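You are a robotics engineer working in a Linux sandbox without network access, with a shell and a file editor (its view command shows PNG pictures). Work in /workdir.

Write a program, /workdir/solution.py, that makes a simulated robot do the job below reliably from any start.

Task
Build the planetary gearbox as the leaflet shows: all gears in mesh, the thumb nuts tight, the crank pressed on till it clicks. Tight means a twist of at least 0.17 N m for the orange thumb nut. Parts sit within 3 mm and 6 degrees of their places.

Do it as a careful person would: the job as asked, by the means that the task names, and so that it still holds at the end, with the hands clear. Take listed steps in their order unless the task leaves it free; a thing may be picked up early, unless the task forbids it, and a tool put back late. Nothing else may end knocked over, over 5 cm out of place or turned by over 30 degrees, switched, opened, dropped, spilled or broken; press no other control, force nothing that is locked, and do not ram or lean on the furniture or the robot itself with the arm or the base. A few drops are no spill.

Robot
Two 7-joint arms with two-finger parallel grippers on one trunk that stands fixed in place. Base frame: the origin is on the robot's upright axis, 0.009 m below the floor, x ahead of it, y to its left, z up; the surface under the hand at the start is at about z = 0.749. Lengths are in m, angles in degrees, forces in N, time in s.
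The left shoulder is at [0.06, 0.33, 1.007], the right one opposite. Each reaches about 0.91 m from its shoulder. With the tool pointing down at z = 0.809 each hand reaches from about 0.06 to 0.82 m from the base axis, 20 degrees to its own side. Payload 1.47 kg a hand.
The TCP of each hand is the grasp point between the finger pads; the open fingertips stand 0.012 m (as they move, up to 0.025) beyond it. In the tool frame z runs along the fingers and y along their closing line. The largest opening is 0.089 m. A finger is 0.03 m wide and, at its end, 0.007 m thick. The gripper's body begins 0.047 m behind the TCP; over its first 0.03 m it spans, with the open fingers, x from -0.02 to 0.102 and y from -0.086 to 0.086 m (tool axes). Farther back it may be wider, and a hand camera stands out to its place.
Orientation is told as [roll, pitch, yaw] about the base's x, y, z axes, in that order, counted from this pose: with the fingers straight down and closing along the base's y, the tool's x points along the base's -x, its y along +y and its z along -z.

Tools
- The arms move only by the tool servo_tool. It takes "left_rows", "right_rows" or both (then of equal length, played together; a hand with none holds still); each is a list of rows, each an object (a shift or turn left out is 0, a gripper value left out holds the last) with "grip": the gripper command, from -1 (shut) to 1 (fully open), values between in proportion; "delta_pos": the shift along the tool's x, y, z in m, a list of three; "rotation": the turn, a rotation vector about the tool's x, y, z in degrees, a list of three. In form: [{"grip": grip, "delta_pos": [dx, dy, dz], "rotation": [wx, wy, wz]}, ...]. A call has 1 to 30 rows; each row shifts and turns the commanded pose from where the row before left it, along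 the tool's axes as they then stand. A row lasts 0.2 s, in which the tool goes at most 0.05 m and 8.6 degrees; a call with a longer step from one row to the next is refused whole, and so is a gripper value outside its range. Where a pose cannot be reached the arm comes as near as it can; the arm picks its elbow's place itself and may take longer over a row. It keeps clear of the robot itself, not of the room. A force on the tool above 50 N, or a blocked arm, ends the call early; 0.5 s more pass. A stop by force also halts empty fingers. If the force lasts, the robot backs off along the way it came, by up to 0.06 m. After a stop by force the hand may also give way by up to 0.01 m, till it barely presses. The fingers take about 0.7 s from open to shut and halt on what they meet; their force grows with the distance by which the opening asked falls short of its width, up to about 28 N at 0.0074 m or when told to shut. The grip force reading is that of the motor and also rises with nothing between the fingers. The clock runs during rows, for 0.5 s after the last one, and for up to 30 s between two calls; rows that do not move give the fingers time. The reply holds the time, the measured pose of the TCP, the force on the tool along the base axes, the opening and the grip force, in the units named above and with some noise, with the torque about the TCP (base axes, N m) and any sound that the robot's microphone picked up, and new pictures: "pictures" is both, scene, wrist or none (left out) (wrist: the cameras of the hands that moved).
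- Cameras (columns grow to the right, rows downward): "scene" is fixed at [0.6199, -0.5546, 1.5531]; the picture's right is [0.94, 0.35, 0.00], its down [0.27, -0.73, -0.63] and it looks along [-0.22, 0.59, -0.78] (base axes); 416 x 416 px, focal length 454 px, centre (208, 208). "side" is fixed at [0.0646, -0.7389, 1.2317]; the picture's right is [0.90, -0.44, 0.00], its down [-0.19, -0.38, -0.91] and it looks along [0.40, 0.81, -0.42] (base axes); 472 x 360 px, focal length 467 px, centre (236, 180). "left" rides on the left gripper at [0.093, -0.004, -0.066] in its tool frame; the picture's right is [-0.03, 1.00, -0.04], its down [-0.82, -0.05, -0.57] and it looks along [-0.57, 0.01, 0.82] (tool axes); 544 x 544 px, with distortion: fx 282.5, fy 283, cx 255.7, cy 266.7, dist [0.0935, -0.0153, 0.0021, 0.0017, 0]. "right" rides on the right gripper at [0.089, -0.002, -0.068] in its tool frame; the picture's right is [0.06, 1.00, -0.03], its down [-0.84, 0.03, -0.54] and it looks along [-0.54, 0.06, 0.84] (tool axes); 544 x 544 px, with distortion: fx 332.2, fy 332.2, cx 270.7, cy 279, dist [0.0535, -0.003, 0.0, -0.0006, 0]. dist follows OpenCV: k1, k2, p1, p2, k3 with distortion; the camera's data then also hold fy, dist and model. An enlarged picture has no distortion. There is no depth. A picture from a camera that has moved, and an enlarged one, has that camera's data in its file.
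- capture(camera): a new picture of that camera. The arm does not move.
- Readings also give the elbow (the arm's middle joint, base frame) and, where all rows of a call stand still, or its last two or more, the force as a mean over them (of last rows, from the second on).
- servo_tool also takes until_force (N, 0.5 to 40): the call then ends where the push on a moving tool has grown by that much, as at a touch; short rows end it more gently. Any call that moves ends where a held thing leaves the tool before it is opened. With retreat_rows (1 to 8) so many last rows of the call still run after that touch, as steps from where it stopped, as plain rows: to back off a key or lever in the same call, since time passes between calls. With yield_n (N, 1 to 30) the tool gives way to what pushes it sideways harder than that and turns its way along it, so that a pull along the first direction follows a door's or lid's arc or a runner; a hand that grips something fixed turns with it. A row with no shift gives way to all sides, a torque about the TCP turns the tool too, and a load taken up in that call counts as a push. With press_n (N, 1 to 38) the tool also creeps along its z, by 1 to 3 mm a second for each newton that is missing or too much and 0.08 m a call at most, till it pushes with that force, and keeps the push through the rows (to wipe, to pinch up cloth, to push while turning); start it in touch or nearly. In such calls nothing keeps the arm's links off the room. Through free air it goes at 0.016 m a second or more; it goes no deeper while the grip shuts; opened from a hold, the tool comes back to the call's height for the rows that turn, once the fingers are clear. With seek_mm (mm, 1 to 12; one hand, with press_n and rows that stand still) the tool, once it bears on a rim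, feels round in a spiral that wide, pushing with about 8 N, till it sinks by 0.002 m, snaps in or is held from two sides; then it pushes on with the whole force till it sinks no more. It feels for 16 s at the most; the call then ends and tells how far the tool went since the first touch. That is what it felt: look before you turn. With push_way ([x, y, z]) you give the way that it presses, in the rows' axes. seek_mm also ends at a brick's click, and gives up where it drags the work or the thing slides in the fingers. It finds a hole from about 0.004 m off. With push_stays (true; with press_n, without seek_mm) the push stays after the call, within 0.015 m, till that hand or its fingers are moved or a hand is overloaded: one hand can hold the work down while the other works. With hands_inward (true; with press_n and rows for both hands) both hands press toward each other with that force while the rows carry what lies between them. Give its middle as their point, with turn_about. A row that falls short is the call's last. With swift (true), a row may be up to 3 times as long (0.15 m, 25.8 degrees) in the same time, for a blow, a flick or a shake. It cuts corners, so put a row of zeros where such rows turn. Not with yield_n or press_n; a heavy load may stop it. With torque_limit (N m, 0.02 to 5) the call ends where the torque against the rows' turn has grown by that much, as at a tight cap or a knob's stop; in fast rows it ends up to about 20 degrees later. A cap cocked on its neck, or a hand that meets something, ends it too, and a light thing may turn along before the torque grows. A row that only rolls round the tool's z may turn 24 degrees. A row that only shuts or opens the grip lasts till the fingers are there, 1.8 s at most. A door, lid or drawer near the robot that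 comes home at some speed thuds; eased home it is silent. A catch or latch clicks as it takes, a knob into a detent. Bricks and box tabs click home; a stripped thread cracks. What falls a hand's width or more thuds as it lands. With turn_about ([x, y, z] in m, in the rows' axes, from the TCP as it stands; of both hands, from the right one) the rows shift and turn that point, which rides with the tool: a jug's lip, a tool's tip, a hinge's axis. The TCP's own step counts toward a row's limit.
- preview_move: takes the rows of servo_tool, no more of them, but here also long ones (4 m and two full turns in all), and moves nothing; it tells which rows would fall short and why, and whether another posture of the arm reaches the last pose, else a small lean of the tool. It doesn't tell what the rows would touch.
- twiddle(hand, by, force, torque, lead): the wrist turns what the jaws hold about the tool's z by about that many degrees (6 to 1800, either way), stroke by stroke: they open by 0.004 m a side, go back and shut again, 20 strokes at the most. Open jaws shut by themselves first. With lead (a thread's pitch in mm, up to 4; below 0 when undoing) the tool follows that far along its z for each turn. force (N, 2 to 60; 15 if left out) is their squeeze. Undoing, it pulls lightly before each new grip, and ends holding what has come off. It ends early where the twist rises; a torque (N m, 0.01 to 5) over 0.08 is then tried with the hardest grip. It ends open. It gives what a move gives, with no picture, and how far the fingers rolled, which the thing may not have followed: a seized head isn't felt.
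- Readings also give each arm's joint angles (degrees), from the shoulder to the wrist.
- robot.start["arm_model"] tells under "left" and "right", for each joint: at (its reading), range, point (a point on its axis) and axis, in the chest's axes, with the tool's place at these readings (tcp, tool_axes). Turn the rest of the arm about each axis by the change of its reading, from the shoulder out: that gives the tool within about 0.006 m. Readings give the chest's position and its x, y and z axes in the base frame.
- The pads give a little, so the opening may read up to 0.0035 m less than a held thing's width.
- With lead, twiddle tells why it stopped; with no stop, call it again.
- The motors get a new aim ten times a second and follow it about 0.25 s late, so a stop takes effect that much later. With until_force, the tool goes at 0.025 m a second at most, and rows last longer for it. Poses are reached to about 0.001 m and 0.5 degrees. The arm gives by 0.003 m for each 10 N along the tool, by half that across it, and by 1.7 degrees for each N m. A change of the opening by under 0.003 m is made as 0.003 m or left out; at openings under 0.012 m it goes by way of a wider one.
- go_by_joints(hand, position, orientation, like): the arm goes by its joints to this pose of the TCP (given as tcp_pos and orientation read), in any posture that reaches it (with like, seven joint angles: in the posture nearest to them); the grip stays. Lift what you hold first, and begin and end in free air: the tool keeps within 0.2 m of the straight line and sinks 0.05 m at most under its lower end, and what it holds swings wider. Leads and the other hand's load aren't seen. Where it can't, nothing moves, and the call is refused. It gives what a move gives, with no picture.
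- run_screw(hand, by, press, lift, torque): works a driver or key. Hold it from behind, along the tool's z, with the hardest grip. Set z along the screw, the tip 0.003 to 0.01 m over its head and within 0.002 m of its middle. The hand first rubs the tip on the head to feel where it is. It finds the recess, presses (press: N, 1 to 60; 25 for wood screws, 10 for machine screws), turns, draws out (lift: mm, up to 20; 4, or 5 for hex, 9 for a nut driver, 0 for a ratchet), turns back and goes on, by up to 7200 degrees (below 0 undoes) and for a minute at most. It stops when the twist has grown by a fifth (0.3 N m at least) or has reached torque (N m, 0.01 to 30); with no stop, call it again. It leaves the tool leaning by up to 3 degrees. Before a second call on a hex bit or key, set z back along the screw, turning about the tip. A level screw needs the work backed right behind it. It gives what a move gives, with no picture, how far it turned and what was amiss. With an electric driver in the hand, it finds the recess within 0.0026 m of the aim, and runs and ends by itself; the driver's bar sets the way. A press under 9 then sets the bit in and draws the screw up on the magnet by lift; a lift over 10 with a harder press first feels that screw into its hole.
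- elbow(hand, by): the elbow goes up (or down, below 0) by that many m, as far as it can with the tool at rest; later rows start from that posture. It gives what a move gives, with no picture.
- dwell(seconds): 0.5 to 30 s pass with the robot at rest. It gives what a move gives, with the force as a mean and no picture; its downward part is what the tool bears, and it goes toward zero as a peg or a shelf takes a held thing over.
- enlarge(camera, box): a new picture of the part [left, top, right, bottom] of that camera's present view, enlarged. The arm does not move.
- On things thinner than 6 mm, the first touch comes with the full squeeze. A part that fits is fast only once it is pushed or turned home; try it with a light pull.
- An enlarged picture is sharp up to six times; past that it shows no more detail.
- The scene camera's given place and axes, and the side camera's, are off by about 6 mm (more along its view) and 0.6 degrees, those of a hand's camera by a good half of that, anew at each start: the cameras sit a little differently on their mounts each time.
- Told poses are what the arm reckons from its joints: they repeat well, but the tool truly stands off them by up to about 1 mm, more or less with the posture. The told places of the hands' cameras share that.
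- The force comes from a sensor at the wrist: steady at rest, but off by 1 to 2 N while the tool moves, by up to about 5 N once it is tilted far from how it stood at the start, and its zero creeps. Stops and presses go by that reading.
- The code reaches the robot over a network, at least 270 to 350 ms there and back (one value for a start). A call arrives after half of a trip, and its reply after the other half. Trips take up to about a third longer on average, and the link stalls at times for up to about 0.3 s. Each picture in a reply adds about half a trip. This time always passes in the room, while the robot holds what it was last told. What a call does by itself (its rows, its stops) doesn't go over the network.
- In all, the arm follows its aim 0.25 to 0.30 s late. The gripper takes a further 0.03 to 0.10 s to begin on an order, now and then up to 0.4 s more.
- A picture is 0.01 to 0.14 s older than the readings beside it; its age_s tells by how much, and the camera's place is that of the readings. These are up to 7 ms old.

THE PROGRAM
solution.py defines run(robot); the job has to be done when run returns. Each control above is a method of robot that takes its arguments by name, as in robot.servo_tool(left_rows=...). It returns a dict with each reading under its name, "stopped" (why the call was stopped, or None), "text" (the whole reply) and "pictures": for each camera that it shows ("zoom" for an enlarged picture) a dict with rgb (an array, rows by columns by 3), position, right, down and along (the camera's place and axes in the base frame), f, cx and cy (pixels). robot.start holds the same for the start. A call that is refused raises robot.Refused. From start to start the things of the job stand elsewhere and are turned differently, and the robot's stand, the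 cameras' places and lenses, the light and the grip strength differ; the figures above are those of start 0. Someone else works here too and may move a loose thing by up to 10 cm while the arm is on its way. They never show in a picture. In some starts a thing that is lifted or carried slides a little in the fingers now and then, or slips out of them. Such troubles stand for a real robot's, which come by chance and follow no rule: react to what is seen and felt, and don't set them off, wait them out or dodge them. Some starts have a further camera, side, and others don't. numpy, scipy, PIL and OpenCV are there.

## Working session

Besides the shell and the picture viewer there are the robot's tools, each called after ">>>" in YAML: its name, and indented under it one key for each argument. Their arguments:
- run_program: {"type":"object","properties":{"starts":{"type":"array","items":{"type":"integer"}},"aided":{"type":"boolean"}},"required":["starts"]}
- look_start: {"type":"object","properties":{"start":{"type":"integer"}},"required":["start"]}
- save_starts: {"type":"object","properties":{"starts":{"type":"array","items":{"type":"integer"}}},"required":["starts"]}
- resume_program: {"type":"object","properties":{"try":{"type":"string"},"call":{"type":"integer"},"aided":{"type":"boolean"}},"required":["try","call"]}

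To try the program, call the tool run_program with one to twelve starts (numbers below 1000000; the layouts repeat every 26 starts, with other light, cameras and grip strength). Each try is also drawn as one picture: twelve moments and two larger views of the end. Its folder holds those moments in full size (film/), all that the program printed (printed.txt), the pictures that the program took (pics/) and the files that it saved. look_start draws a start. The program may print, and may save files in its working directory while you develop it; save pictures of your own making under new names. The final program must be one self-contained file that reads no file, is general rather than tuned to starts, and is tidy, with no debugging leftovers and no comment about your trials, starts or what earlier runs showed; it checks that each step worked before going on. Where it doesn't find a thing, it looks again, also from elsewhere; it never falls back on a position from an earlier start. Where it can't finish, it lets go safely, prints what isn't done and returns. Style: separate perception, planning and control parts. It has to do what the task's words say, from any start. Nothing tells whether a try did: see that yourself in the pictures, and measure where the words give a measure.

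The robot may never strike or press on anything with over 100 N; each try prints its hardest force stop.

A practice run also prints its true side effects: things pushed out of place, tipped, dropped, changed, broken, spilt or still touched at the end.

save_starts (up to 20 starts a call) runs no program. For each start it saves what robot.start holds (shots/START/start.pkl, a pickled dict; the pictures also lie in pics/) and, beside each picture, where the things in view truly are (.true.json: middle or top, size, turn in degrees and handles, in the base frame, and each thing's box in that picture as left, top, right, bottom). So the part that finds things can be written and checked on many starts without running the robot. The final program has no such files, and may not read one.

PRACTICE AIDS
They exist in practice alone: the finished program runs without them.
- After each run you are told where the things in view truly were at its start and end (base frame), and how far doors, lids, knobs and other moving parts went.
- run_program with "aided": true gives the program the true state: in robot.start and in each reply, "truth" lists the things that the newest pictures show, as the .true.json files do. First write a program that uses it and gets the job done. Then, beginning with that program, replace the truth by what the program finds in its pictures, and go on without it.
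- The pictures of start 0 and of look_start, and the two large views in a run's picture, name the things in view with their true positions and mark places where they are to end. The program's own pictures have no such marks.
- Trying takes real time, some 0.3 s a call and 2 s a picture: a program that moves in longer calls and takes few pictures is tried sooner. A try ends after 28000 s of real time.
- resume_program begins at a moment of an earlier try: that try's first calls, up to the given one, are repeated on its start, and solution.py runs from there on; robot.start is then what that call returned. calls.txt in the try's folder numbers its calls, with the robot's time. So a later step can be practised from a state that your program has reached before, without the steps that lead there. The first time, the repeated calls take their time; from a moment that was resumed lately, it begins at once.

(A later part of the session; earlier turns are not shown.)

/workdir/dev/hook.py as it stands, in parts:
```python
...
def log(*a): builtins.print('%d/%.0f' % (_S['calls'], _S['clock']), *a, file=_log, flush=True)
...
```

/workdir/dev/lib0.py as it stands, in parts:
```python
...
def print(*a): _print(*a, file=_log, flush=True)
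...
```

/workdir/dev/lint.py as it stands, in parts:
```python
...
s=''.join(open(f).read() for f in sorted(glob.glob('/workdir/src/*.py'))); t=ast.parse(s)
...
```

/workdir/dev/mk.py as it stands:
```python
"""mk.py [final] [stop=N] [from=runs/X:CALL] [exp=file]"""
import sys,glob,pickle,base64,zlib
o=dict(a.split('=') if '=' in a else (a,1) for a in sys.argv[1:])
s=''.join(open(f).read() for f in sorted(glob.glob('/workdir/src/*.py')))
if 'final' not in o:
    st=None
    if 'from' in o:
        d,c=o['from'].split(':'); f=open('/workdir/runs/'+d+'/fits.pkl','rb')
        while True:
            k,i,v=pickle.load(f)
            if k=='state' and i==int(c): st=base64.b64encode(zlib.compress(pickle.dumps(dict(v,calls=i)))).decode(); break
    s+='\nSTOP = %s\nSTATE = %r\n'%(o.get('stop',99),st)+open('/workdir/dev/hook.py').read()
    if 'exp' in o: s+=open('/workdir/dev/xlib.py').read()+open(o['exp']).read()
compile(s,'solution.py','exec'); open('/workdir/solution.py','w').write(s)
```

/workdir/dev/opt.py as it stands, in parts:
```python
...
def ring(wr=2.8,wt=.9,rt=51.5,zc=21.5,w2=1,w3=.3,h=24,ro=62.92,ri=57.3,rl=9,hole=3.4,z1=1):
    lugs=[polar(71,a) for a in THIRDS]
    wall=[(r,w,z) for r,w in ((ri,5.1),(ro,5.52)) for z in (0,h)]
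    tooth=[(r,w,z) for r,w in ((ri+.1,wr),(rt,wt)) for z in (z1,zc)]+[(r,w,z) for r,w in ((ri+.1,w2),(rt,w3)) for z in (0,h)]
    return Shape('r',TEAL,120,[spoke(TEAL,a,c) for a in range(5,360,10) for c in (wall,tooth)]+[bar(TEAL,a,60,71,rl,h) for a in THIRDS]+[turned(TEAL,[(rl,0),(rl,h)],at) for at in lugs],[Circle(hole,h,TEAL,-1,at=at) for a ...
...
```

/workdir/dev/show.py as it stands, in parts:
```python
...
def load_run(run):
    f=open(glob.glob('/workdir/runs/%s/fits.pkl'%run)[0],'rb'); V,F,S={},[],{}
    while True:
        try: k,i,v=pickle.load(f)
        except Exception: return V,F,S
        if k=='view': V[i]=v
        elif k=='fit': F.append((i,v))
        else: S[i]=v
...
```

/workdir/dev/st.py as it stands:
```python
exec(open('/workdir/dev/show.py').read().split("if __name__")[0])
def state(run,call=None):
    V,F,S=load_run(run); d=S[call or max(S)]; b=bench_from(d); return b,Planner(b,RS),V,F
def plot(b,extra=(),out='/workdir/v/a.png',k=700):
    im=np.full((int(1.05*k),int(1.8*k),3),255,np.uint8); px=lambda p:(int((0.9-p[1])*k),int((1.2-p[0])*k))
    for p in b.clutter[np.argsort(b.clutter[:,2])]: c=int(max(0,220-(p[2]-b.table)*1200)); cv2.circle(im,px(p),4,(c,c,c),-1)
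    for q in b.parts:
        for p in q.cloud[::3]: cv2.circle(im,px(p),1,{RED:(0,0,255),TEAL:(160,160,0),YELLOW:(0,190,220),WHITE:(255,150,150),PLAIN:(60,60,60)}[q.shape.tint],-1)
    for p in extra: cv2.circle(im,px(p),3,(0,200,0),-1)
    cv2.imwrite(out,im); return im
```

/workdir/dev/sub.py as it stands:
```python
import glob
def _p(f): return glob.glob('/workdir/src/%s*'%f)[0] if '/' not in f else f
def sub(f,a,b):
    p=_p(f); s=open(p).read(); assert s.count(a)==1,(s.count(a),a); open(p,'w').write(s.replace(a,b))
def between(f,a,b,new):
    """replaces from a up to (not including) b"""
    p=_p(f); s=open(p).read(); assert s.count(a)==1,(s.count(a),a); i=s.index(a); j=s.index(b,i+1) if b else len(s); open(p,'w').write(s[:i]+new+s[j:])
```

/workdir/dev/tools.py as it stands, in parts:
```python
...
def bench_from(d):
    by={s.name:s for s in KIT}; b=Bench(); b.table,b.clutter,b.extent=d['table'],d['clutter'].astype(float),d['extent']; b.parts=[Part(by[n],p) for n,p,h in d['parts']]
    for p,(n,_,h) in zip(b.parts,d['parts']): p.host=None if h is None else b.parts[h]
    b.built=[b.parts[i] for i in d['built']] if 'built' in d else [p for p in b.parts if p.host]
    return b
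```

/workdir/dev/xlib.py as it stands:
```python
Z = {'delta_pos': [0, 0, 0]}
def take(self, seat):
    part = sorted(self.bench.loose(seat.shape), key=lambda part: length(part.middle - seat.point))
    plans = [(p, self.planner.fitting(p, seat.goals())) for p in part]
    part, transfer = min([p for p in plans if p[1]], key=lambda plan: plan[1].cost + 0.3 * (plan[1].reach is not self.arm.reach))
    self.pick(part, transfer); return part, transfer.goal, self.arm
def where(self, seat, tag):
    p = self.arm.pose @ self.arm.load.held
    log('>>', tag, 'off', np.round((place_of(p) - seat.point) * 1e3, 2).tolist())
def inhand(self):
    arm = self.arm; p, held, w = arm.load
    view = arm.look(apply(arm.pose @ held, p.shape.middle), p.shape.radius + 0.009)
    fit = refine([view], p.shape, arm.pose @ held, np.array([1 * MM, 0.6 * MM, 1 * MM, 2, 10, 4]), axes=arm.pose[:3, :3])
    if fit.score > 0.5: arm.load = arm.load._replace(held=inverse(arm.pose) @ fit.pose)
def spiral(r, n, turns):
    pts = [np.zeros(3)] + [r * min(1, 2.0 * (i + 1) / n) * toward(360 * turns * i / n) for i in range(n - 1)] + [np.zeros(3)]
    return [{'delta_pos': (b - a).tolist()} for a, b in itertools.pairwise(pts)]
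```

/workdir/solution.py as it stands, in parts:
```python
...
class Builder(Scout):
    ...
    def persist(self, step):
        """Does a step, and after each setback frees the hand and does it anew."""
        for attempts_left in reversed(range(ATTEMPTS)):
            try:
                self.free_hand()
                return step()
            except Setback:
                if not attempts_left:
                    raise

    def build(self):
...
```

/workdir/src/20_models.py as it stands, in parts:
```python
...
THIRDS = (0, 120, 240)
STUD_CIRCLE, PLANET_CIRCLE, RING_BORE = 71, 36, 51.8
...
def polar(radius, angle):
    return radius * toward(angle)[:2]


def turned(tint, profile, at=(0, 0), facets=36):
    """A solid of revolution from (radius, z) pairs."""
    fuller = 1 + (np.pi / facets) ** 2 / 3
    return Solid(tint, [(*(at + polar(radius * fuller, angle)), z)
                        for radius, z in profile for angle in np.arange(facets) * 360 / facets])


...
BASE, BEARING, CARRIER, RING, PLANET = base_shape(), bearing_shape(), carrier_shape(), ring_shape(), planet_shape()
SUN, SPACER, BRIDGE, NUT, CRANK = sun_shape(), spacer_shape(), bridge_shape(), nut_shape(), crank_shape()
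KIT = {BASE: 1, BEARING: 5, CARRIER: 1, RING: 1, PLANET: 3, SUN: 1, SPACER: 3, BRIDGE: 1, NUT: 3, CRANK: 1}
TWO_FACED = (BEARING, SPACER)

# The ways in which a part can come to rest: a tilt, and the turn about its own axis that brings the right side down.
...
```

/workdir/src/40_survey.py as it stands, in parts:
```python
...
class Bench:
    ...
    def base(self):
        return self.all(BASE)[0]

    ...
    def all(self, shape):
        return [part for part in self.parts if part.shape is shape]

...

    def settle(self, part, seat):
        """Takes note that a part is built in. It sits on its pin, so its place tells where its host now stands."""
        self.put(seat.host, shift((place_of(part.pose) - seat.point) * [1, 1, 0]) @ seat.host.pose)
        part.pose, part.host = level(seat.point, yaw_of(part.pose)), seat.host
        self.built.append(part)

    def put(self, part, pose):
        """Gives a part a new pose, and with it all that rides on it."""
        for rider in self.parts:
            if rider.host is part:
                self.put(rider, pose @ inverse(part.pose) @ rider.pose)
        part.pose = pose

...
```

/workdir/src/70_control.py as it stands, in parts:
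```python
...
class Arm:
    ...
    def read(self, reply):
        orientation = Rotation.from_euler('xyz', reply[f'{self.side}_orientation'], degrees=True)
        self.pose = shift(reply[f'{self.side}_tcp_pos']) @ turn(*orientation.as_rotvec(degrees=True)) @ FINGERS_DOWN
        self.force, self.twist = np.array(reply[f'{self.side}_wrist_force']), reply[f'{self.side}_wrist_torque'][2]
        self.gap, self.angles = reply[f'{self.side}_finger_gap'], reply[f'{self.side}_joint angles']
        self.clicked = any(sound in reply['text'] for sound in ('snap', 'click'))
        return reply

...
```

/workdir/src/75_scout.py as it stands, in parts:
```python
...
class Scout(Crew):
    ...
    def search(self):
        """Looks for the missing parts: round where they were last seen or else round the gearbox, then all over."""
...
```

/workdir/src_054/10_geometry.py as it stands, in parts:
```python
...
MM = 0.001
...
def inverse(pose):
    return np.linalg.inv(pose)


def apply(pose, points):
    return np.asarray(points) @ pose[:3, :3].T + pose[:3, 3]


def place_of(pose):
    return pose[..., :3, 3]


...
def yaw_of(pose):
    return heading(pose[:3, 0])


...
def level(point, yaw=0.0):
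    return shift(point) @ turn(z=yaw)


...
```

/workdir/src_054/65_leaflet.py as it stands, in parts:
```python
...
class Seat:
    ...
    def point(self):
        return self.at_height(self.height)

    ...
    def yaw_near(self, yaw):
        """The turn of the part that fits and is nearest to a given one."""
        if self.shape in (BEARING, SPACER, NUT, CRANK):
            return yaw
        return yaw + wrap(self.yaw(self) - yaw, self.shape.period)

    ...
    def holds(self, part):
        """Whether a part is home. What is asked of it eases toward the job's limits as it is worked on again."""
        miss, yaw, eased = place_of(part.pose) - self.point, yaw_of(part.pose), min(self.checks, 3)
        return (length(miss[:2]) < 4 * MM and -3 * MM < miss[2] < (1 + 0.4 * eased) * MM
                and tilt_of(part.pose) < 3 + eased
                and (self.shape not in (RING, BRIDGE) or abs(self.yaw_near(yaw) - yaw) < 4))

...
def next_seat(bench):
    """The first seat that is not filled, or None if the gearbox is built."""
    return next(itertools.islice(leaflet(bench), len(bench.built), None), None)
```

```bash
cd /workdir; dev/D 057 260 | cut -c1-280; n=$(grep "PLACE seat:bridge" runs/057_start216/log.txt | head -1 | cut -d/ -f1); echo $n; W=140 dev/L 057_216 $n $((n+52)) "." | grep -v "FIND_LOAD\|CHECK" | head -64
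```

```text
start212 seated 19 722/1324 wall 2824 relays 2 | 671[18]:crank has left fingers
start213 seated 19 721/1262 wall 2572 relays 4 | 351[8]:arm stopped on its way
start214 seated 19 735/1296 wall 2506 relays 4 | 
start215 seated 8 481/894 wall 1036 relays 8 | 403[5]:ring gear sits badly in fingers; 480[8]:no planet gear can be got at; 480[8]:no planet gear can be got at; 480[8]:no planet gear can be got at; 480[8]:no planet gear can be got at; 480[8]:no planet gear can be got at; 480[8]:n
start216 seated 13 1561/2413 wall 4640 relays 1 | 490[10]:spacer does not go in; 597[11]:spacer does not go in; 650[11]:spacer is not home; 719[11]:spacer does not go in; 749[12]:spacer has left fingers; 823[12]:spacer does not go in; 883[12]:spacer does not go in; 943[12]:spacer
start217 seated 19 791/1424 wall 3036 relays 3 | 561[14]:bearing is not home; 581[14]:bearing is not home
start218 seated 19 846/1528 wall 3109 relays 9 | 354[5]:ring gear sits badly in fingers
start219 seated 19 738/1391 wall 2801 relays 2 | 
start220 seated 19 785/1385 wall 2815 relays 5 | 
start221 seated 19 813/1466 wall 2831 relays 5 | 457[10]:spacer is not between fingers as planned
1025
1025 PLACE seat:bridge[594.2 -65.6 56.1] None
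1025 FETCH seat:bridge[594.2 -65.6 56.1]
1025 PICK bridge(451.3 -253.8 0.0 y114.7 t0.0) T(R c0.8 open32 goal(594.2 -65.6 56.1 y57.1 t0.0)) (451.3 -253.8 0.0 y114.7 t0.0)
1025 FIND_PART bridge(451.3 -253.8 0.0 y114.7 t0.0) (485.1 -256.9 27.0 y-5.3 t0.0)
1026 r 14 [468.5 -248.9 129.3] [-0.1 0.3 174.5] F [-0.3 1.4 0.8] g21.6
1027 fit bridge (451.6 -254.1 0.0 y114.7 t0.0) d [0.3 -0.3 0.] dy-0.0 s0.99
1028 r 1 [468.6 -249. 129.] [-0.1 0.3 174.9] F [-0.2 1.2 0.9] g31.6
1029 r 3 [485.4 -257.4 48.7] [0. -0.1 174.4] F [-0.1 1.2 0.9] g31.6
1030 r 5 uf4 [485.5 -257.3 27.] [0. -0.1 174.5] F [-0.2 1.2 1.] g31.6
1031 r 1 [485.2 -257.3 27.] [0. 0. 174.5] F [0. 1.3 1.] g18.0
1032 fit bridge (451.8 -254.1 0.0 y114.5 t0.0) d [0.2 -0. 0.] dy-0.0 s0.97
1032 INSERT seat:bridge[594.2 -65.6 56.1] 57.1490
1033 r 11 [609.2 -95.8 137.5] [-0.1 0.1 117.2] F [-0.6 1.3 0.3] g18.0
1034 fit bridge (594.1 -65.5 110.8 y57.1 t0.2) d [0.3 0.3 0.3] dy-0.1 s0.98
1034 FIND_GEARBOX
1035 fit ring gear (599.5 -63.7 14.5 y53.6 t0.0) d [5.2 1.9 0.] dy-0.0 s0.86
1036 r 7 uf5 [614.6 -93.7 110.6] [-0.1 0. 117.2] F [-0.2 1.4 0.5] g18.0
1037 r 26 uf2.2 [615.1 -93.8 102.1] [-0.1 0. 117.2] F [-0.2 1.3 1.7] g18.0 @10: TOUCH
1038 r 19 uf2.2 [614.7 -93.5 102.1] [-0.1 0. 117.2] F [-0.4 1.2 1.5] g18.0 @4: TOUCH
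1038 SUNK 19.1
1039 r 1 [614.7 -93.8 104.6] [-0.2 0.1 117.2] F [-0.3 1.3 0.6] g18.0
1040 fit bridge (599.7 -63.6 78.3 y57.1 t0.1) d [0.3 0.3 0.6] dy-0.1 s0.98
1041 r 2 uf5 [614.1 -93.1 104.5] [-0.2 0.1 117.7] F [-0.3 1. 0.6] g18.0
1042 r 21 uf2.2 [614.5 -92.8 102.] [-0.1 0.1 117.7] F [0.3 1.1 1.6] g18.0 @5: TOUCH
1043 r 19 uf2.2 [614.8 -92.8 102.] [-0.2 0.1 117.7] F [0.1 1.3 1.3] g18.0 @3: TOUCH
1043 SUNK 19.1
1044 r 1 [614.5 -93. 104.7] [-0.2 0.1 117.7] F [0. 1.4 0.4] g18.0
1045 fit bridge (598.8 -63.4 77.8 y57.5 t0.2) d [-0.3 -0.1 -0.1] dy-0.1 s0.99
1046 r 2 uf5 [614.5 -94.4 104.5] [-0.2 0.1 116.7] F [0.1 1.2 0.4] g18.0
1047 r 21 uf2.2 [614.4 -94.7 101.9] [-0.1 0.1 116.7] F [-0.1 1.1 1.1] g18.0 @5: TOUCH
1048 r 18 uf2.2 [614.6 -94.6 101.9] [-0.2 0.1 116.7] F [0. 1.1 0.9] g18.0 @3: TOUCH
1048 SUNK 19.0
1049 r 1 [614.5 -94.8 104.1] [-0.2 0.1 116.7] F [0.2 1.1 0.5] g18.0
1050 fit bridge (599.5 -64.9 77.8 y56.5 t0.2) d [-0.2 -0.1 0.5] dy-0.0 s0.97
1051 r 2 uf5 [615.1 -94. 104.2] [-0.2 0.1 116.7] F [-0.1 1. 0.4] g18.0
1052 r 21 uf2.2 [615.5 -94. 102.1] [-0.1 0.1 116.7] F [-0.4 0.8 1.2] g18.0 @4: TOUCH
1053 r 19 uf2.2 [615.7 -94. 102.1] [-0.1 0.1 116.7] F [-0.1 0.9 0.9] g18.0 @3: TOUCH
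1053 SUNK 19.3
1054 r 1 [615.2 -94.2 104.6] [-0.2 0.1 116.7] F [-0.1 0.8 0.8] g18.0
1055 fit bridge (600.2 -64.1 78.0 y56.6 t0.3) d [-0.1 0.1 0.2] dy0.0 s0.97
1056 r 2 uf5 [613.6 -94.2 104.1] [-0.6 -0.1 117.6] F [-0.2 0.8 0.5] g18.0
1057 r 21 uf2.2 [613.9 -94.2 102.] [-0.6 0. 117.6] F [-0.1 1. 1.1] g18.0 @5: TOUCH
1058 r 19 uf2.2 [614. -94.2 102.] [-0.6 0. 117.6] F [0. 1. 1.2] g18.0 @3: TOUCH
1058 SUNK 19.3
1059 r 1 [613.9 -94.3 104.4] [-0.6 -0.1 117.6] F [-0.2 0.9 0.5] g18.0
1060 fit bridge (598.6 -64.4 78.0 y57.5 t0.3) d [-0.1 0.1 0.2] dy0.0 s0.97
1061 r 2 uf5 [613.2 -93.8 104.6] [-0.6 0. 118.1] F [-0.3 1. 0.5] g18.0
1062 r 21 uf2.2 [613.5 -93.4 102.2] [-0.6 0. 118.1] F [-0.1 0.9 1.2] g18.0 @5: TOUCH
1063 r 19 uf2.2 [613.6 -93.5 102.2] [-0.6 0. 118.1] F [0. 1. 1.3] g18.0 @3: TOUCH
1063 SUNK 19.5
1064 r 1 [613.4 -93.5 104.5] [-0.6 0. 118.1] F [-0.4 0.7 0.5] g18.0
1065 fit bridge (597.8 -63.8 77.7 y58.0 t0.3) d [-0.2 0. -0.2] dy0.1 s0.99
1066 r 2 uf5 [614.4 -92.6 104.3] [-0.6 0. 116.9] F [-0.1 1. 0.4] g18.0
1067 r 21 uf2.2 [614.6 -92.6 102.1] [-0.6 0. 116.9] F [0.1 1. 1.4] g18.0 @5: TOUCH
1068 r 19 uf2.2 [614.6 -92.5 102.1] [-0.6 0. 116.9] F [0. 1.2 1.3] g18.0 @3: TOUCH
1068 SUNK 19.4
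1069 r 1 [614.7 -92.7 104.7] [-0.7 0. 116.9] F [0. 1. 0.4] g18.0
1070 fit bridge (599.8 -62.8 78.0 y56.8 t0.3) d [-0.2 -0.1 -0.1] dy0.0 s0.99
1071 r 2 uf5 [615.9 -94.2 104.1] [-0.6 0. 116.9] F [-0.1 0.9 0.5] g18.0
1072 r 21 uf2.2 [615.8 -94.3 102.2] [-0.6 0. 116.9] F [-0.1 0.9 1.3] g18.0 @6: TOUCH
1073 r 19 uf2.2 [616. -94.2 102.2] [-0.6 0. 116.9] F [0. 1.1 0.9] g18.0 @4: TOUCH
1073 SUNK 19.4
1074 r 1 [615.9 -94.5 104.8] [-0.7 0. 116.9] F [0. 1.1 0.7] g18.0
1075 fit bridge (600.8 -64.4 78.2 y56.7 t0.3) d [-0.3 0. 0.1] dy-0.0 s0.97
```

```bash
cd /workdir && sed -n 5,58p src/65_leaflet.py; sed -n 76,112p src/65_leaflet.py
```

```text
class Seat:
    """Where a part goes: over a point of its host. The heights are those of the part's foot above the bench: at
    entry it meets its pin, at catch it has to be pressed or screwed on, below release the fingers would be in the
    way, and at height it is home. pin is the shape to aim by, if not the host; yaw tells how to turn the part."""

    def __init__(self, bench, shape, host, at, entry, height, catch=None, release=None, pin=None, yaw=None):
        self.bench, self.shape, self.host, self.at, self.pin = bench, shape, host, np.r_[at, 0] * MM, pin
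        self.entry, self.height = entry * MM, height * MM
        self.catch, self.release = (catch or height) * MM, (release or height) * MM
        self.yaw = yaw or (lambda seat: yaw_of(host.pose))
        self.transfer, self.is_fast, self.checks = None, False, 0

    def at_height(self, height):
        return np.r_[apply(self.host.pose, self.at)[:2], self.bench.table + height]

    @property
    def point(self):
        return self.at_height(self.height)

    @property
    def guide(self):
        return Part(self.pin, shift(self.at_height(self.entry - self.pin.height))) if self.pin else self.host

    @property
    def hover(self):
        """The height at which a held part is clear of the studs and doesn't hide its pin."""
        return max(STUD_TOP * MM + 0.02, self.entry + 0.03)

    def goals(self):
        return [level(self.at_height(self.release), self.yaw(self) + angle)
                for angle in range(0, 360, self.shape.period % 360 or 15)]

    def yaw_near(self, yaw):
        """The turn of the part that fits and is nearest to a given one."""
        if self.shape in (BEARING, SPACER, NUT, CRANK):
            return yaw
        return yaw + wrap(self.yaw(self) - yaw, self.shape.period)

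    def way_in(self, yaw, start):
        """The poses through which the part goes down from a height. A planet's teeth have next to no room at the
        ring's wall, so it dips into the ring a little nearer to the middle."""
        inward = 1.2 * MM * toward(heading(self.bench.base.middle - self.point))
        points, dip = [self.at_height(start)], 33 * MM
        if self.shape is PLANET and start > dip + 2 * MM:
            points = [points[0] + inward, self.at_height(dip) + inward, self.at_height(dip - 0.5 * MM)]
        return [level(point, yaw) for point in (*points, self.at_height(self.release))]

    def nudges(self, held):
        """The small changes of aim to try till the part goes in; the first of them leads away from the camera."""
        twist = np.degrees(1 * MM / self.shape.footprint) if self.shape.period in (30, 120) else 0
        return [np.eye(4)] + [level(radius * MM * toward(yaw_of(inverse(held)) + angle), side * twist)
                              for radius, angles in ((1.0, (180, 0, 90, 270)), (1.8, (225, 135, 45, 315)))
                              for angle, side in zip(angles, (1, -1, -0.5, 0.5))]

def planet_yaw(seat):
    """The turn that puts a planet's tooth into a gap of the ring, which has three times as many."""
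    ring = seat.bench.fitted(RING)[0].pose
    direction = heading(seat.point - place_of(ring))
    return direction + 3 * (yaw_of(ring) - direction)


def sun_yaw(seat):
    """The turn that gives the sun a gap for each planet's nearest tooth."""
    yaws = [15 + 2 * heading(planet.middle - seat.point) - yaw_of(planet.pose) for planet in seat.bench.fitted(PLANET)]
    return heading(sum(toward(12 * yaw) for yaw in yaws)) / 12


def leaflet(bench):
    """The seats in the leaflet's order."""
    base, shaft_top = bench.base, 80.2
    pins, studs = ([polar(radius, angle) for angle in THIRDS] for radius in (PLANET_CIRCLE, STUD_CIRCLE))
    yield Seat(bench, BEARING, base, AXIS, PIN_TOP, 14.3, catch=38, pin=PIN)
    yield Seat(bench, CARRIER, base, AXIS, PIN_TOP, 15.3, pin=PIN)
    carrier = bench.fitted(CARRIER)[0]
    yield from (Seat(bench, BEARING, carrier, pin, 34.2, 24.6, catch=31) for pin in pins)
    yield Seat(bench, RING, base, AXIS, STUD_TOP, 14.2)
    for bearing in [bearing for bearing in bench.fitted(BEARING) if bearing.host is carrier]:
        yield Seat(bench, PLANET, bearing, AXIS, 38.2, 26.1, yaw=planet_yaw)
    yield Seat(bench, SUN, base, AXIS, PIN_TOP, 24, pin=PIN, yaw=sun_yaw)
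    sun = bench.fitted(SUN)[0]
    yield from (Seat(bench, SPACER, base, stud, STUD_TOP, 38.2, pin=STUD) for stud in studs)
    yield Seat(bench, BRIDGE, base, AXIS, shaft_top, 56.1)
    yield Seat(bench, BEARING, sun, AXIS, shaft_top, 60.1, catch=78, release=65, pin=PIN)
    yield from (Seat(bench, NUT, base, stud, STUD_TOP, 65.3, catch=71, pin=STUD) for stud in studs)
    yield Seat(bench, CRANK, sun, AXIS, shaft_top, 70.1, catch=71.1, pin=PIN)


def next_seat(bench):
    """The first seat that is not filled, or None if the gearbox is built."""
    return next(itertools.islice(leaflet(bench), len(bench.built), None), None)
```

```bash
cd /workdir && W=120 dev/L 057_216 0 1100 "CAL|fit (gearbox base|ring gear|stud)|SEATED|SETBACK" | tail -78
```

```text
95 CALIBRATE right
125 CAL 8 [-1.4 -1.1 -2.7] [-0.16, 0.05, 0.05] [351.94, 137.44, 734.19] scatter 0.69
127 CALIBRATE left
151 CAL 8 [0.7 1.2 -0.7] [-0.24, 0.1, 0.23] [596.33, 114.98, 733.45] scatter 0.65
197 SEATED bearing [0.2 0.4 -0.2] t0.2
219 SEATED planet carrier [0.4 0.6 -0.6] t0.1
251 SEATED bearing [-0.4 -0.1 -1.2] t2.2
282 SEATED bearing [-0.1 -1.9 -0.9] t0.4
308 SEATED bearing [-1.4 -0.2 -0.2] t0.3
348 SEATED ring gear [1.4 -0.9 0.2] t0.2
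368 SEATED planet gear [0.6 0.2 -0.1] t0.2
389 SEATED planet gear [-0.1 0.5 -0.2] t1.0
413 SEATED planet gear [-0.6 0.1 -1.2] t0.8
432 SEATED sun gear [-0.1 0.5 -0.2] t0.3
490 SETBACK the spacer does not go in
539 SEATED spacer [1.3 -1.6 0.1] t0.5
597 SETBACK the spacer does not go in
650 SETBACK the spacer is not home
719 SETBACK the spacer does not go in
740 SEATED spacer [0.6 0.2 -0.3] t0.5
749 SETBACK the spacer has left the fingers
823 SETBACK the spacer does not go in
883 SETBACK the spacer does not go in
943 SETBACK the spacer does not go in
1003 SETBACK the spacer does not go in
1024 SEATED spacer [-0.5 -0.4 0.] t0.4
1081 SETBACK the bridge does not go in
```

```bash
cd /workdir && W=110 dev/L 057_216 152 1300 "fit.*(gearbox base|ring gear|stud)" | awk 'NR<=34 || NR%4==0' | head -60; python3 dev/show.py 057_start216 436-447
```

```text
162 fit gearbox base (598.1 -64.0 -0.1 y56.6 t0.0) d [-0.4 -0.9 -0.] dy0.1 s0.94
212 fit gearbox base (598.2 -63.6 -0.2 y56.6 t0.0) d [-0.2 -0.1 -0.1] dy-0.1 s0.89
230 fit gearbox base (598.1 -63.7 -0.3 y56.6 t0.0) d [-0.4 -0.8 -0.1] dy0.0 s0.90
262 fit gearbox base (598.2 -63.3 -0.3 y56.6 t0.0) d [0.1 0.4 -0.] dy-0.0 s0.94
293 fit gearbox base (598.2 -63.4 -0.4 y56.5 t0.0) d [-0. -0.1 -0.1] dy-0.0 s0.90
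311 fit ring gear (453.9 207.6 0.1 y100.5 t0.0) d [0. 0.8 0.1] dy0.1 s0.92
316 fit ring gear (454.0 207.7 0.4 y100.4 t0.2) d [-0.1 0.2 0.1] dy-0.0 s0.94
318 fit ring gear (598.3 -63.3 105.1 y56.5 t0.3) d [1.1 -0.6 0.4] dy0.0 s0.92
319 fit gearbox base (598.3 -62.9 -0.2 y56.6 t0.0) d [0.1 0.5 0.2] dy0.1 s0.96
324 fit ring gear (599.2 -63.5 76.3 y56.5 t0.3) d [0.3 -0.3 0.5] dy-0.0 s0.95
330 fit ring gear (598.6 -62.7 75.4 y57.0 t0.2) d [0.3 -0.3 0.1] dy-0.3 s0.95
335 fit ring gear (599.4 -63.2 76.8 y56.2 t0.2) d [-0.2 0.2 0.2] dy0.1 s0.96
340 fit ring gear (599.7 -61.6 77.2 y56.3 t0.2) d [-0.1 -0.1 0.1] dy0.0 s0.96
348 fit [346, 348] ring gear (599.7 -63.8 14.4 y173.0 t0.2) d [0.2 -0.4 -0.3] dy-0.6 s0.95
348 fit [346, 348] ring gear (599.7 -63.8 14.4 y173.0 t0.2) d [0.2 -0.4 1.7] dy-0.6 s0.94
348 fit [346, 348] ring gear (599.7 -63.8 14.4 y173.0 t0.2) d [-0.7 0.2 -2.3] dy-0.6 s0.95
359 fit ring gear (599.3 -63.5 14.2 y53.0 t0.0) d [-0.4 0.3 -0.] dy-0.0 s0.95
379 fit ring gear (600.2 -63.7 14.2 y53.5 t0.0) d [0.9 -0.1 0.1] dy0.5 s0.96
404 fit ring gear (599.8 -63.7 14.3 y53.5 t0.0) d [-0.4 -0. 0.] dy-0.0 s0.95
425 fit ring gear (600.1 -63.7 14.3 y53.6 t0.0) d [0.3 0. 0.] dy0.1 s0.90
443 fit ring gear (600.0 -63.6 14.3 y53.6 t0.0) d [0.7 -0.4 0.] dy0.1 s0.90
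444 fit stud (639.2 -5.0 61.0 y0.0 t0.0) d [0.8 -1.2 0.] dy0.0 s0.56
444 fit stud (639.6 -4.3 61.0 y0.0 t0.0) d [1.2 -0.4 -0.] dy0.0 s0.55
444 fit stud (638.5 0.0 61.0 y0.0 t0.0) d [0.1 3.9 -0.] dy0.0 s0.66
504 fit ring gear (599.8 -63.8 14.2 y53.5 t0.0) d [-0.2 -4.1 -0.] dy-0.1 s0.92
505 fit stud (639.1 -5.0 61.0 y0.0 t0.0) d [0.8 -0.9 -0.] dy0.0 s0.63
505 fit stud (639.2 -4.9 61.0 y0.0 t0.0) d [0.9 -0.8 -0.] dy0.0 s0.59
505 fit stud (638.0 -0.7 61.0 y0.0 t0.0) d [-0.4 3.5 -0.] dy0.0 s0.67
550 fit ring gear (599.6 -64.0 14.3 y53.8 t0.0) d [-2.3 2.3 0.] dy0.2 s0.86
551 fit stud (529.6 -61.7 61.0 y0.0 t0.0) d [0.9 -0.9 -0.] dy0.0 s0.29
551 fit stud (530.1 -61.7 61.0 y0.0 t0.0) d [1.4 -1. -0.] dy0.0 s0.29
551 fit stud (531.6 -58.3 61.0 y-0.0 t0.0) d [2.8 2.4 -0.] dy-0.0 s0.48
610 fit ring gear (599.6 -64.3 14.2 y53.7 t0.0) d [-0.1 -0.3 -0.] dy-0.0 s0.90
611 fit stud (529.4 -60.7 61.0 y-0.0 t0.0) d [0.8 0.3 -0.] dy-0.0 s0.36
611 fit stud (527.4 -59.9 61.0 y-0.0 t0.0) d [-1.3 1.1 -0.] dy-0.0 s0.77
673 fit stud (528.8 -61.0 61.0 y0.0 t0.0) d [0.4 -0.9 -0.] dy0.0 s0.29
733 fit stud (527.7 -58.3 61.0 y-0.0 t0.0) d [-0.6 1.5 0.] dy-0.0 s0.52
777 fit stud (630.2 -126.0 61.0 y0.0 t0.0) d [-1.3 0.7 0.] dy0.0 s0.57
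837 fit stud (631.1 -126.0 61.0 y-0.0 t0.0) d [-0.3 0.7 -0.] dy-0.0 s0.27
897 fit stud (630.5 -126.2 61.0 y-0.0 t0.0) d [-1.4 0.4 0.] dy-0.0 s0.66
957 fit stud (631.0 -126.2 61.0 y-0.0 t0.0) d [-0.6 0.6 -0.] dy-0.0 s0.31
1017 fit stud (632.5 -127.7 61.0 y0.0 t0.0) d [1. -0.8 0.] dy0.0 s0.18
1094 fit ring gear (599.2 -63.4 14.5 y53.6 t0.0) d [-0.2 0.3 -0.] dy0.0 s0.92
```

View /workdir/v/a.png

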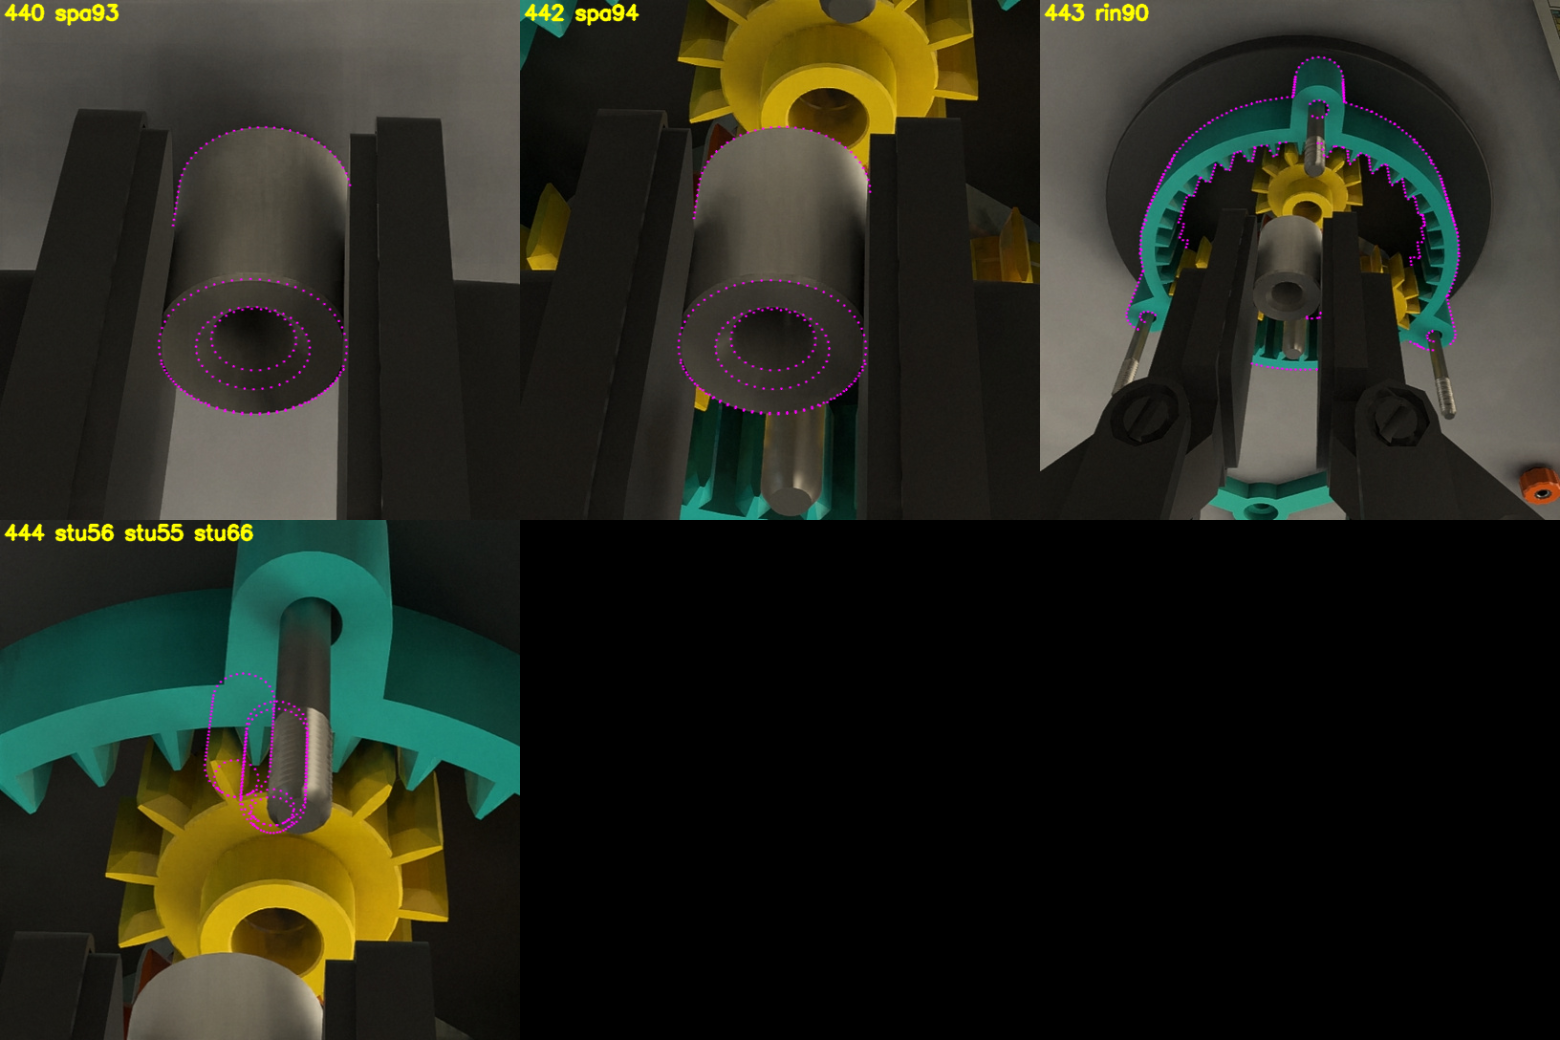

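```bash
cd /workdir && python3 - <<'E'
exec(open('/workdir/dev/sub.py').read())
between('40','    def settle(self, part, seat):','    def put(self, part, pose):','''    def settle(self, part, seat):
        """Takes note that a part is built in. It sits on its pin, so its place tells where its host now stands; one
        that sits on all the studs also tells how the host is turned."""
        yaw = yaw_of(part.pose)
        expected = level(seat.point, seat.yaw_near(yaw) if part.shape in ON_STUDS else yaw)
        part.pose = level([*place_of(part.pose)[:2], seat.point[2]], yaw)
        self.put(seat.host, part.pose @ inverse(expected) @ seat.host.pose)
        part.host = seat.host
        self.built.append(part)

''')
sub('20','TWO_FACED = (BEARING, SPACER)\n','TWO_FACED, ON_STUDS = (BEARING, SPACER), (RING, BRIDGE)\n')
sub('65','self.shape not in (RING, BRIDGE)','self.shape not in ON_STUDS')
sub('65','''(1, -1, -0.5, 0.5))]

def planet_yaw''','''(1, -1, -0.5, 0.5))]


def planet_yaw''')
import glob,re,numpy as np
for name,ref in (('ring gear','gearbox base'),('bridge','ring gear')):
    D=[]
    for d in glob.glob('runs/05*/log.txt')+glob.glob('runs/04[5-9]*/log.txt'):
        y={}
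        for l in open(d):
            m=re.search(r'fit \[.*\] (ring gear|gearbox base|bridge) \(.* y(-?[\d.]+) t.*s(0\.[5-9]|1)',l)
            if m: y[m[1]]=float(m[2])
            if 'SEATED '+name in l and ref in y: D.append((y[name]-y[ref]+60)%120-60)
    print(name,len(D),np.percentile(D,[0,5,25,50,75,95,100]).round(1))
E
W=125 dev/L 057_217 545 602 "servo|SETBACK|SEATED|PRESS|fit \[[0-9]+, " | cut -c1-125 | awk '!/fit/ || !(seen[$1]++)' | head -60
```

```text
547 r 6 uf5 [561.9 -23.1 111.5] [-0.1 1. 146.9] F [0.5 -0.8 0.2] g22.0
548 r 19 uf2.2 [562.2 -22.6 90.7] [0. 1. 146.9] F [0.5 -1. 0.] g22.0 @19: TOUCH
549 r 1 [562.3 -22.4 90.9] [-0.1 1. 146.9] F [0.5 -0.7 0.2] g28.7
549 PRESS_HOME bearing(562.3 -22.4 63.4 y-18.0 t0.3) seat:bearing[561.8 -22.6 60.1] (562.3 -22.4 90.2 y-33.2 t0.0)
550 r 3 [562.2 -22.6 109.3] [-0.1 0.2 146.9] F [0.2 -0.9 -0.2] g28.7
551 r 2 [562.2 -22.8 109.6] [-0.1 0.2 146.9] F [0.6 -0.8 0.1] g11.6
552 r 14 uf2.2 [562.8 -22.1 91.8] [-0.1 0.2 146.9] F [0.5 -0.8 0.1] g11.6 @14: TOUCH
553 r 1 [562.6 -22.3 91.8] [-0.2 -0.2 146.9] F [0.5 -0.9 5.8] g11.6
554 r 1 [562.5 -22.3 91.7] [-0.1 0.2 146.9] F [0.2 -1.1 10.8] g11.6
555 r 1 [562.5 -22.3 91.6] [-0.2 0.3 146.9] F [-0.6 -1.5 16.4] g11.6
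556 r 1 [562.6 -22.6 91.5] [-0.3 -0.2 146.9] F [-1.6 -0.5 21.9] g11.9
557 r 5 [562.4 -21.9 103.5] [0.2 -0.1 146.9] F [0.4 -0.8 0.] g15.7
559 r 3 [510.9 7.8 164.2] [0. 0.1 146.9] F [0.6 -0.6 0.] g15.7
560 fit [558, 560] bearing (561.0 -22.8 59.5 y-19.0 t4.9) d [-0.3 0.6 -0.6] dy-0.0 s0.91
561 SETBACK the bearing is not home
562 r 1 [511.3 7.8 164.] [0. 0. 146.9] F [0.8 -0.5 0.1] g28.7
563 r 2 [561.3 -23. 120.5] [0.1 0. 146.9] F [0.3 -0.6 0.1] g28.7
563 PRESS_HOME bearing(561.0 -22.8 59.5 y-18.0 t4.9) seat:bearing[561.2 -22.9 60.1] (561.0 -22.8 86.2 y-33.1 t0.0)
564 r 2 [560.9 -22.5 109.1] [0.1 0. 146.9] F [0.2 -0.8 0.3] g28.7
565 r 2 [561. -22.4 109.4] [0. 0. 146.9] F [0.3 -0.7 0.3] g11.3
566 r 14 uf2.2 [561.3 -22.8 91.7] [0.1 0. 146.9] F [0.4 -0.6 0.3] g11.3 @14: TOUCH
567 r 1 [561.2 -23. 91.8] [-0.2 0.1 146.9] F [0. -0.9 5.6] g11.3
568 r 1 [561.1 -23.1 91.7] [-0.3 0.3 146.9] F [-0.1 -1.1 11.3] g11.3
569 r 1 [561.1 -23.2 91.6] [-0.3 0.3 146.9] F [-0.9 -1.7 16.7] g11.3
570 r 1 [561.3 -23.3 91.6] [-0.4 -0.1 146.9] F [-1.2 -1.8 21.7] g11.6
571 r 1 [561.3 -23.2 91.5] [-0.4 0.2 146.9] F [-1.7 -2.1 27.2] T0.05 g11.6
572 r 1 [561.3 -23.2 91.5] [-0.5 0.2 146.5] F [-1.8 -2.4 32.3] T0.12 g11.6
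573 r 1 [561.7 -23. 91.4] [-0.3 -0.1 146.6] F [-2.1 -1.5 35.9] T-0.16 g11.6
574 r 1 [561.6 -23. 91.4] [-0.4 0.2 146.8] F [-1.4 -2.1 38.5] g11.6
575 r 1 [561.6 -22.9 91.4] [-0.3 0.2 146.9] F [0.4 -1.2 38.8] g11.6
576 r 1 [561.6 -22.8 91.4] [-0.3 0.2 146.9] F [0. -1.6 40.3] T0.05 g11.6
577 r 7 [561.1 -23.2 103.6] [0. 0. 146.8] F [0.3 -0.7 -0.1] g16.8
579 r 3 [510. 6.9 164.] [-0.1 0.1 146.8] F [0.5 -0.7 0.] g16.8
580 fit [578, 580] bearing (561.2 -22.5 59.9 y-18.7 t5.0) d [-0. 0.5 -0.2] dy-0.0 s0.86
581 SETBACK the bearing is not home
582 r 1 [510.3 7.1 163.9] [0. 0. 146.8] F [0.7 -0.7 0.1] g28.7
583 r 2 [561.4 -21.7 122.4] [0. 0. 146.8] F [0.4 -0.9 0.2] g28.7
583 PRESS_HOME bearing(561.2 -22.5 59.9 y-18.1 t5.0) seat:bearing[561.2 -22.5 60.1] (561.2 -22.5 86.7 y-33.1 t0.0)
584 r 2 [561.1 -22.1 109.6] [0. 0. 146.8] F [0.4 -0.6 0.2] g28.7
585 r 2 [561.2 -22. 109.] [0. 0. 146.8] F [0.3 -0.7 0.2] g11.6
586 r 14 uf2.2 [561.8 -22.2 91.9] [0. 0. 146.8] F [0.2 -0.6 0.4] g11.6 @14: TOUCH
587 r 1 [561.6 -22.5 91.9] [-0.3 0.1 146.9] F [0.8 0.1 4.9] g11.6
588 r 1 [561.6 -22.5 91.8] [-0.2 0.1 146.8] F [0.2 -0.9 10.4] g11.6
589 r 1 [561.2 -22.5 91.5] [-0.4 0.2 146.8] F [0.2 -0.4 15.9] g11.9
590 r 1 [561.5 -22.2 91.5] [-0.2 0.3 146.8] F [-2.3 -1.5 21.6] g11.6
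591 r 1 [561.4 -22.6 91.4] [-0.5 0. 146.9] F [-1.2 -1.9 26.7] g11.9
592 r 1 [561.6 -22.4 91.4] [-0.3 0.1 146.9] F [-1.4 -1.7 31.4] g11.9
593 r 1 [561.5 -22.5 91.3] [-0.5 0.2 146.9] F [-1.1 -1.3 35.4] g12.5
594 r 1 [561.9 -22.4 91.5] [-0.2 0.1 146.9] F [-1.5 -0.8 38.1] g11.9
595 r 1 [561.9 -22.4 91.5] [-0.2 0.1 146.9] F [-1. -1.3 39.1] g12.5
596 r 7 [561.4 -22.4 103.] [0.1 0.1 146.8] F [0.1 -0.6 -0.1] g15.7
598 r 3 [510.8 7.1 163.7] [0. 0.1 146.8] F [0.6 -0.8 0.1] g15.7
599 fit [597, 599] bearing (561.2 -22.1 59.9 y-23.0 t4.5) d [-0.3 0.6 -0.2] dy0.0 s0.92
599 SEATED bearing [0. 0.4 -0.2] t4.5
601 r 9 [364.9 -313.4 106.5] [-0.1 0. -174.6] F [0.3 -0.7 0.1] g15.7Traceback (most recent call last):
  File "<stdin>", line 15, in <module>
  File "<string>", line 4, in sub
AssertionError: (0, '(1, -1, -0.5, 0.5))]\n\ndef planet_yaw')
```

```bash
cd /workdir && python3 dev/lint.py; cat > dev/u2.py <<'E'
exec(open('/workdir/dev/st.py').read())
import re
np.set_printoptions(precision=4,suppress=True)
V,F,S=load_run('057_start216'); c=max(k for k in S if k<340)
b=bench_from(S[c]); seat=next_seat(b); ring=b.all(RING)[0]
ring.pose=level([0.5997,-0.0638,b.table+0.0144],53.0); b.settle(ring,seat)
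print(seat.shape.name,yaw_of(b.base.pose),apply(b.base.pose,[np.r_[polar(STUD_CIRCLE,a),0]*MM for a in THIRDS])[:,:2].round(4).tolist())
print('true',[(0.641,-0.007),(0.529,-0.056),(0.627,-0.129)])
for name,ref in (('ring gear','gearbox base'),('bridge','ring gear')):
    D=[]
    for d in glob.glob('runs/05*/log.txt')+glob.glob('runs/04[5-9]*/log.txt'):
        y={}
        for l in open(d):
            m=re.search(r'fit \[.*\] (ring gear|gearbox base|bridge) \(.* y(-?[\d.]+) t.*s(0\.[5-9]|1)',l)
            if m: y[m[1]]=float(m[2])
            if 'SEATED '+name in l and ref in y: D.append((y[name]-y[ref]+60)%120-60)
    print(name,len(D),np.percentile(D,[0,5,25,50,75,95,100]).round(1))
E
python3 dev/u2.py; dev/T 057 | awk '{m=0; for(i=7;i<=NF;i++) if($i>m) m=$i; printf "%s ", m} END {print ""}'; diff -r src_054 src | grep -c '^[<>]'; timeout 300 python3 dev/dry.py 057_start212 | tail -1
```

```text
2327 lines 120822 chars
ring gear 52.999999999999986 [[0.6424, -0.0071], [0.5292, -0.0551], [0.6274, -0.1292]]
true [(0.641, -0.007), (0.529, -0.056), (0.627, -0.129)]
ring gear 77 [-3.6 -0.3 -0.1  0.   0.1  0.3  0.4]
bridge 74 [-0.6 -0.3 -0.2  0.   0.2  0.4  1.1]
31 32 38 29 34 35 29 30 34 31 33 30 30 42 29 33 32 34 34 34 31 30 34 28 
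54
done 1
```

```bash
cd /workdir && python3 - <<'E'
exec(open('/workdir/dev/sub.py').read())
sub('80','''            except Setback:
                if not attempts_left:
                    raise
''','''            except Setback as reason:
                if not attempts_left:
                    raise
                print(f'Trying again, because {reason}.')
''')
E
python3 dev/lint.py && python3 dev/mk.py final && rm -rf src_058 && cp -r src src_058 && cp solution.py final_058.py && grep -cE "pickle|hook|truth" solution.py
```

```text
2328 lines 120890 chars
0
```

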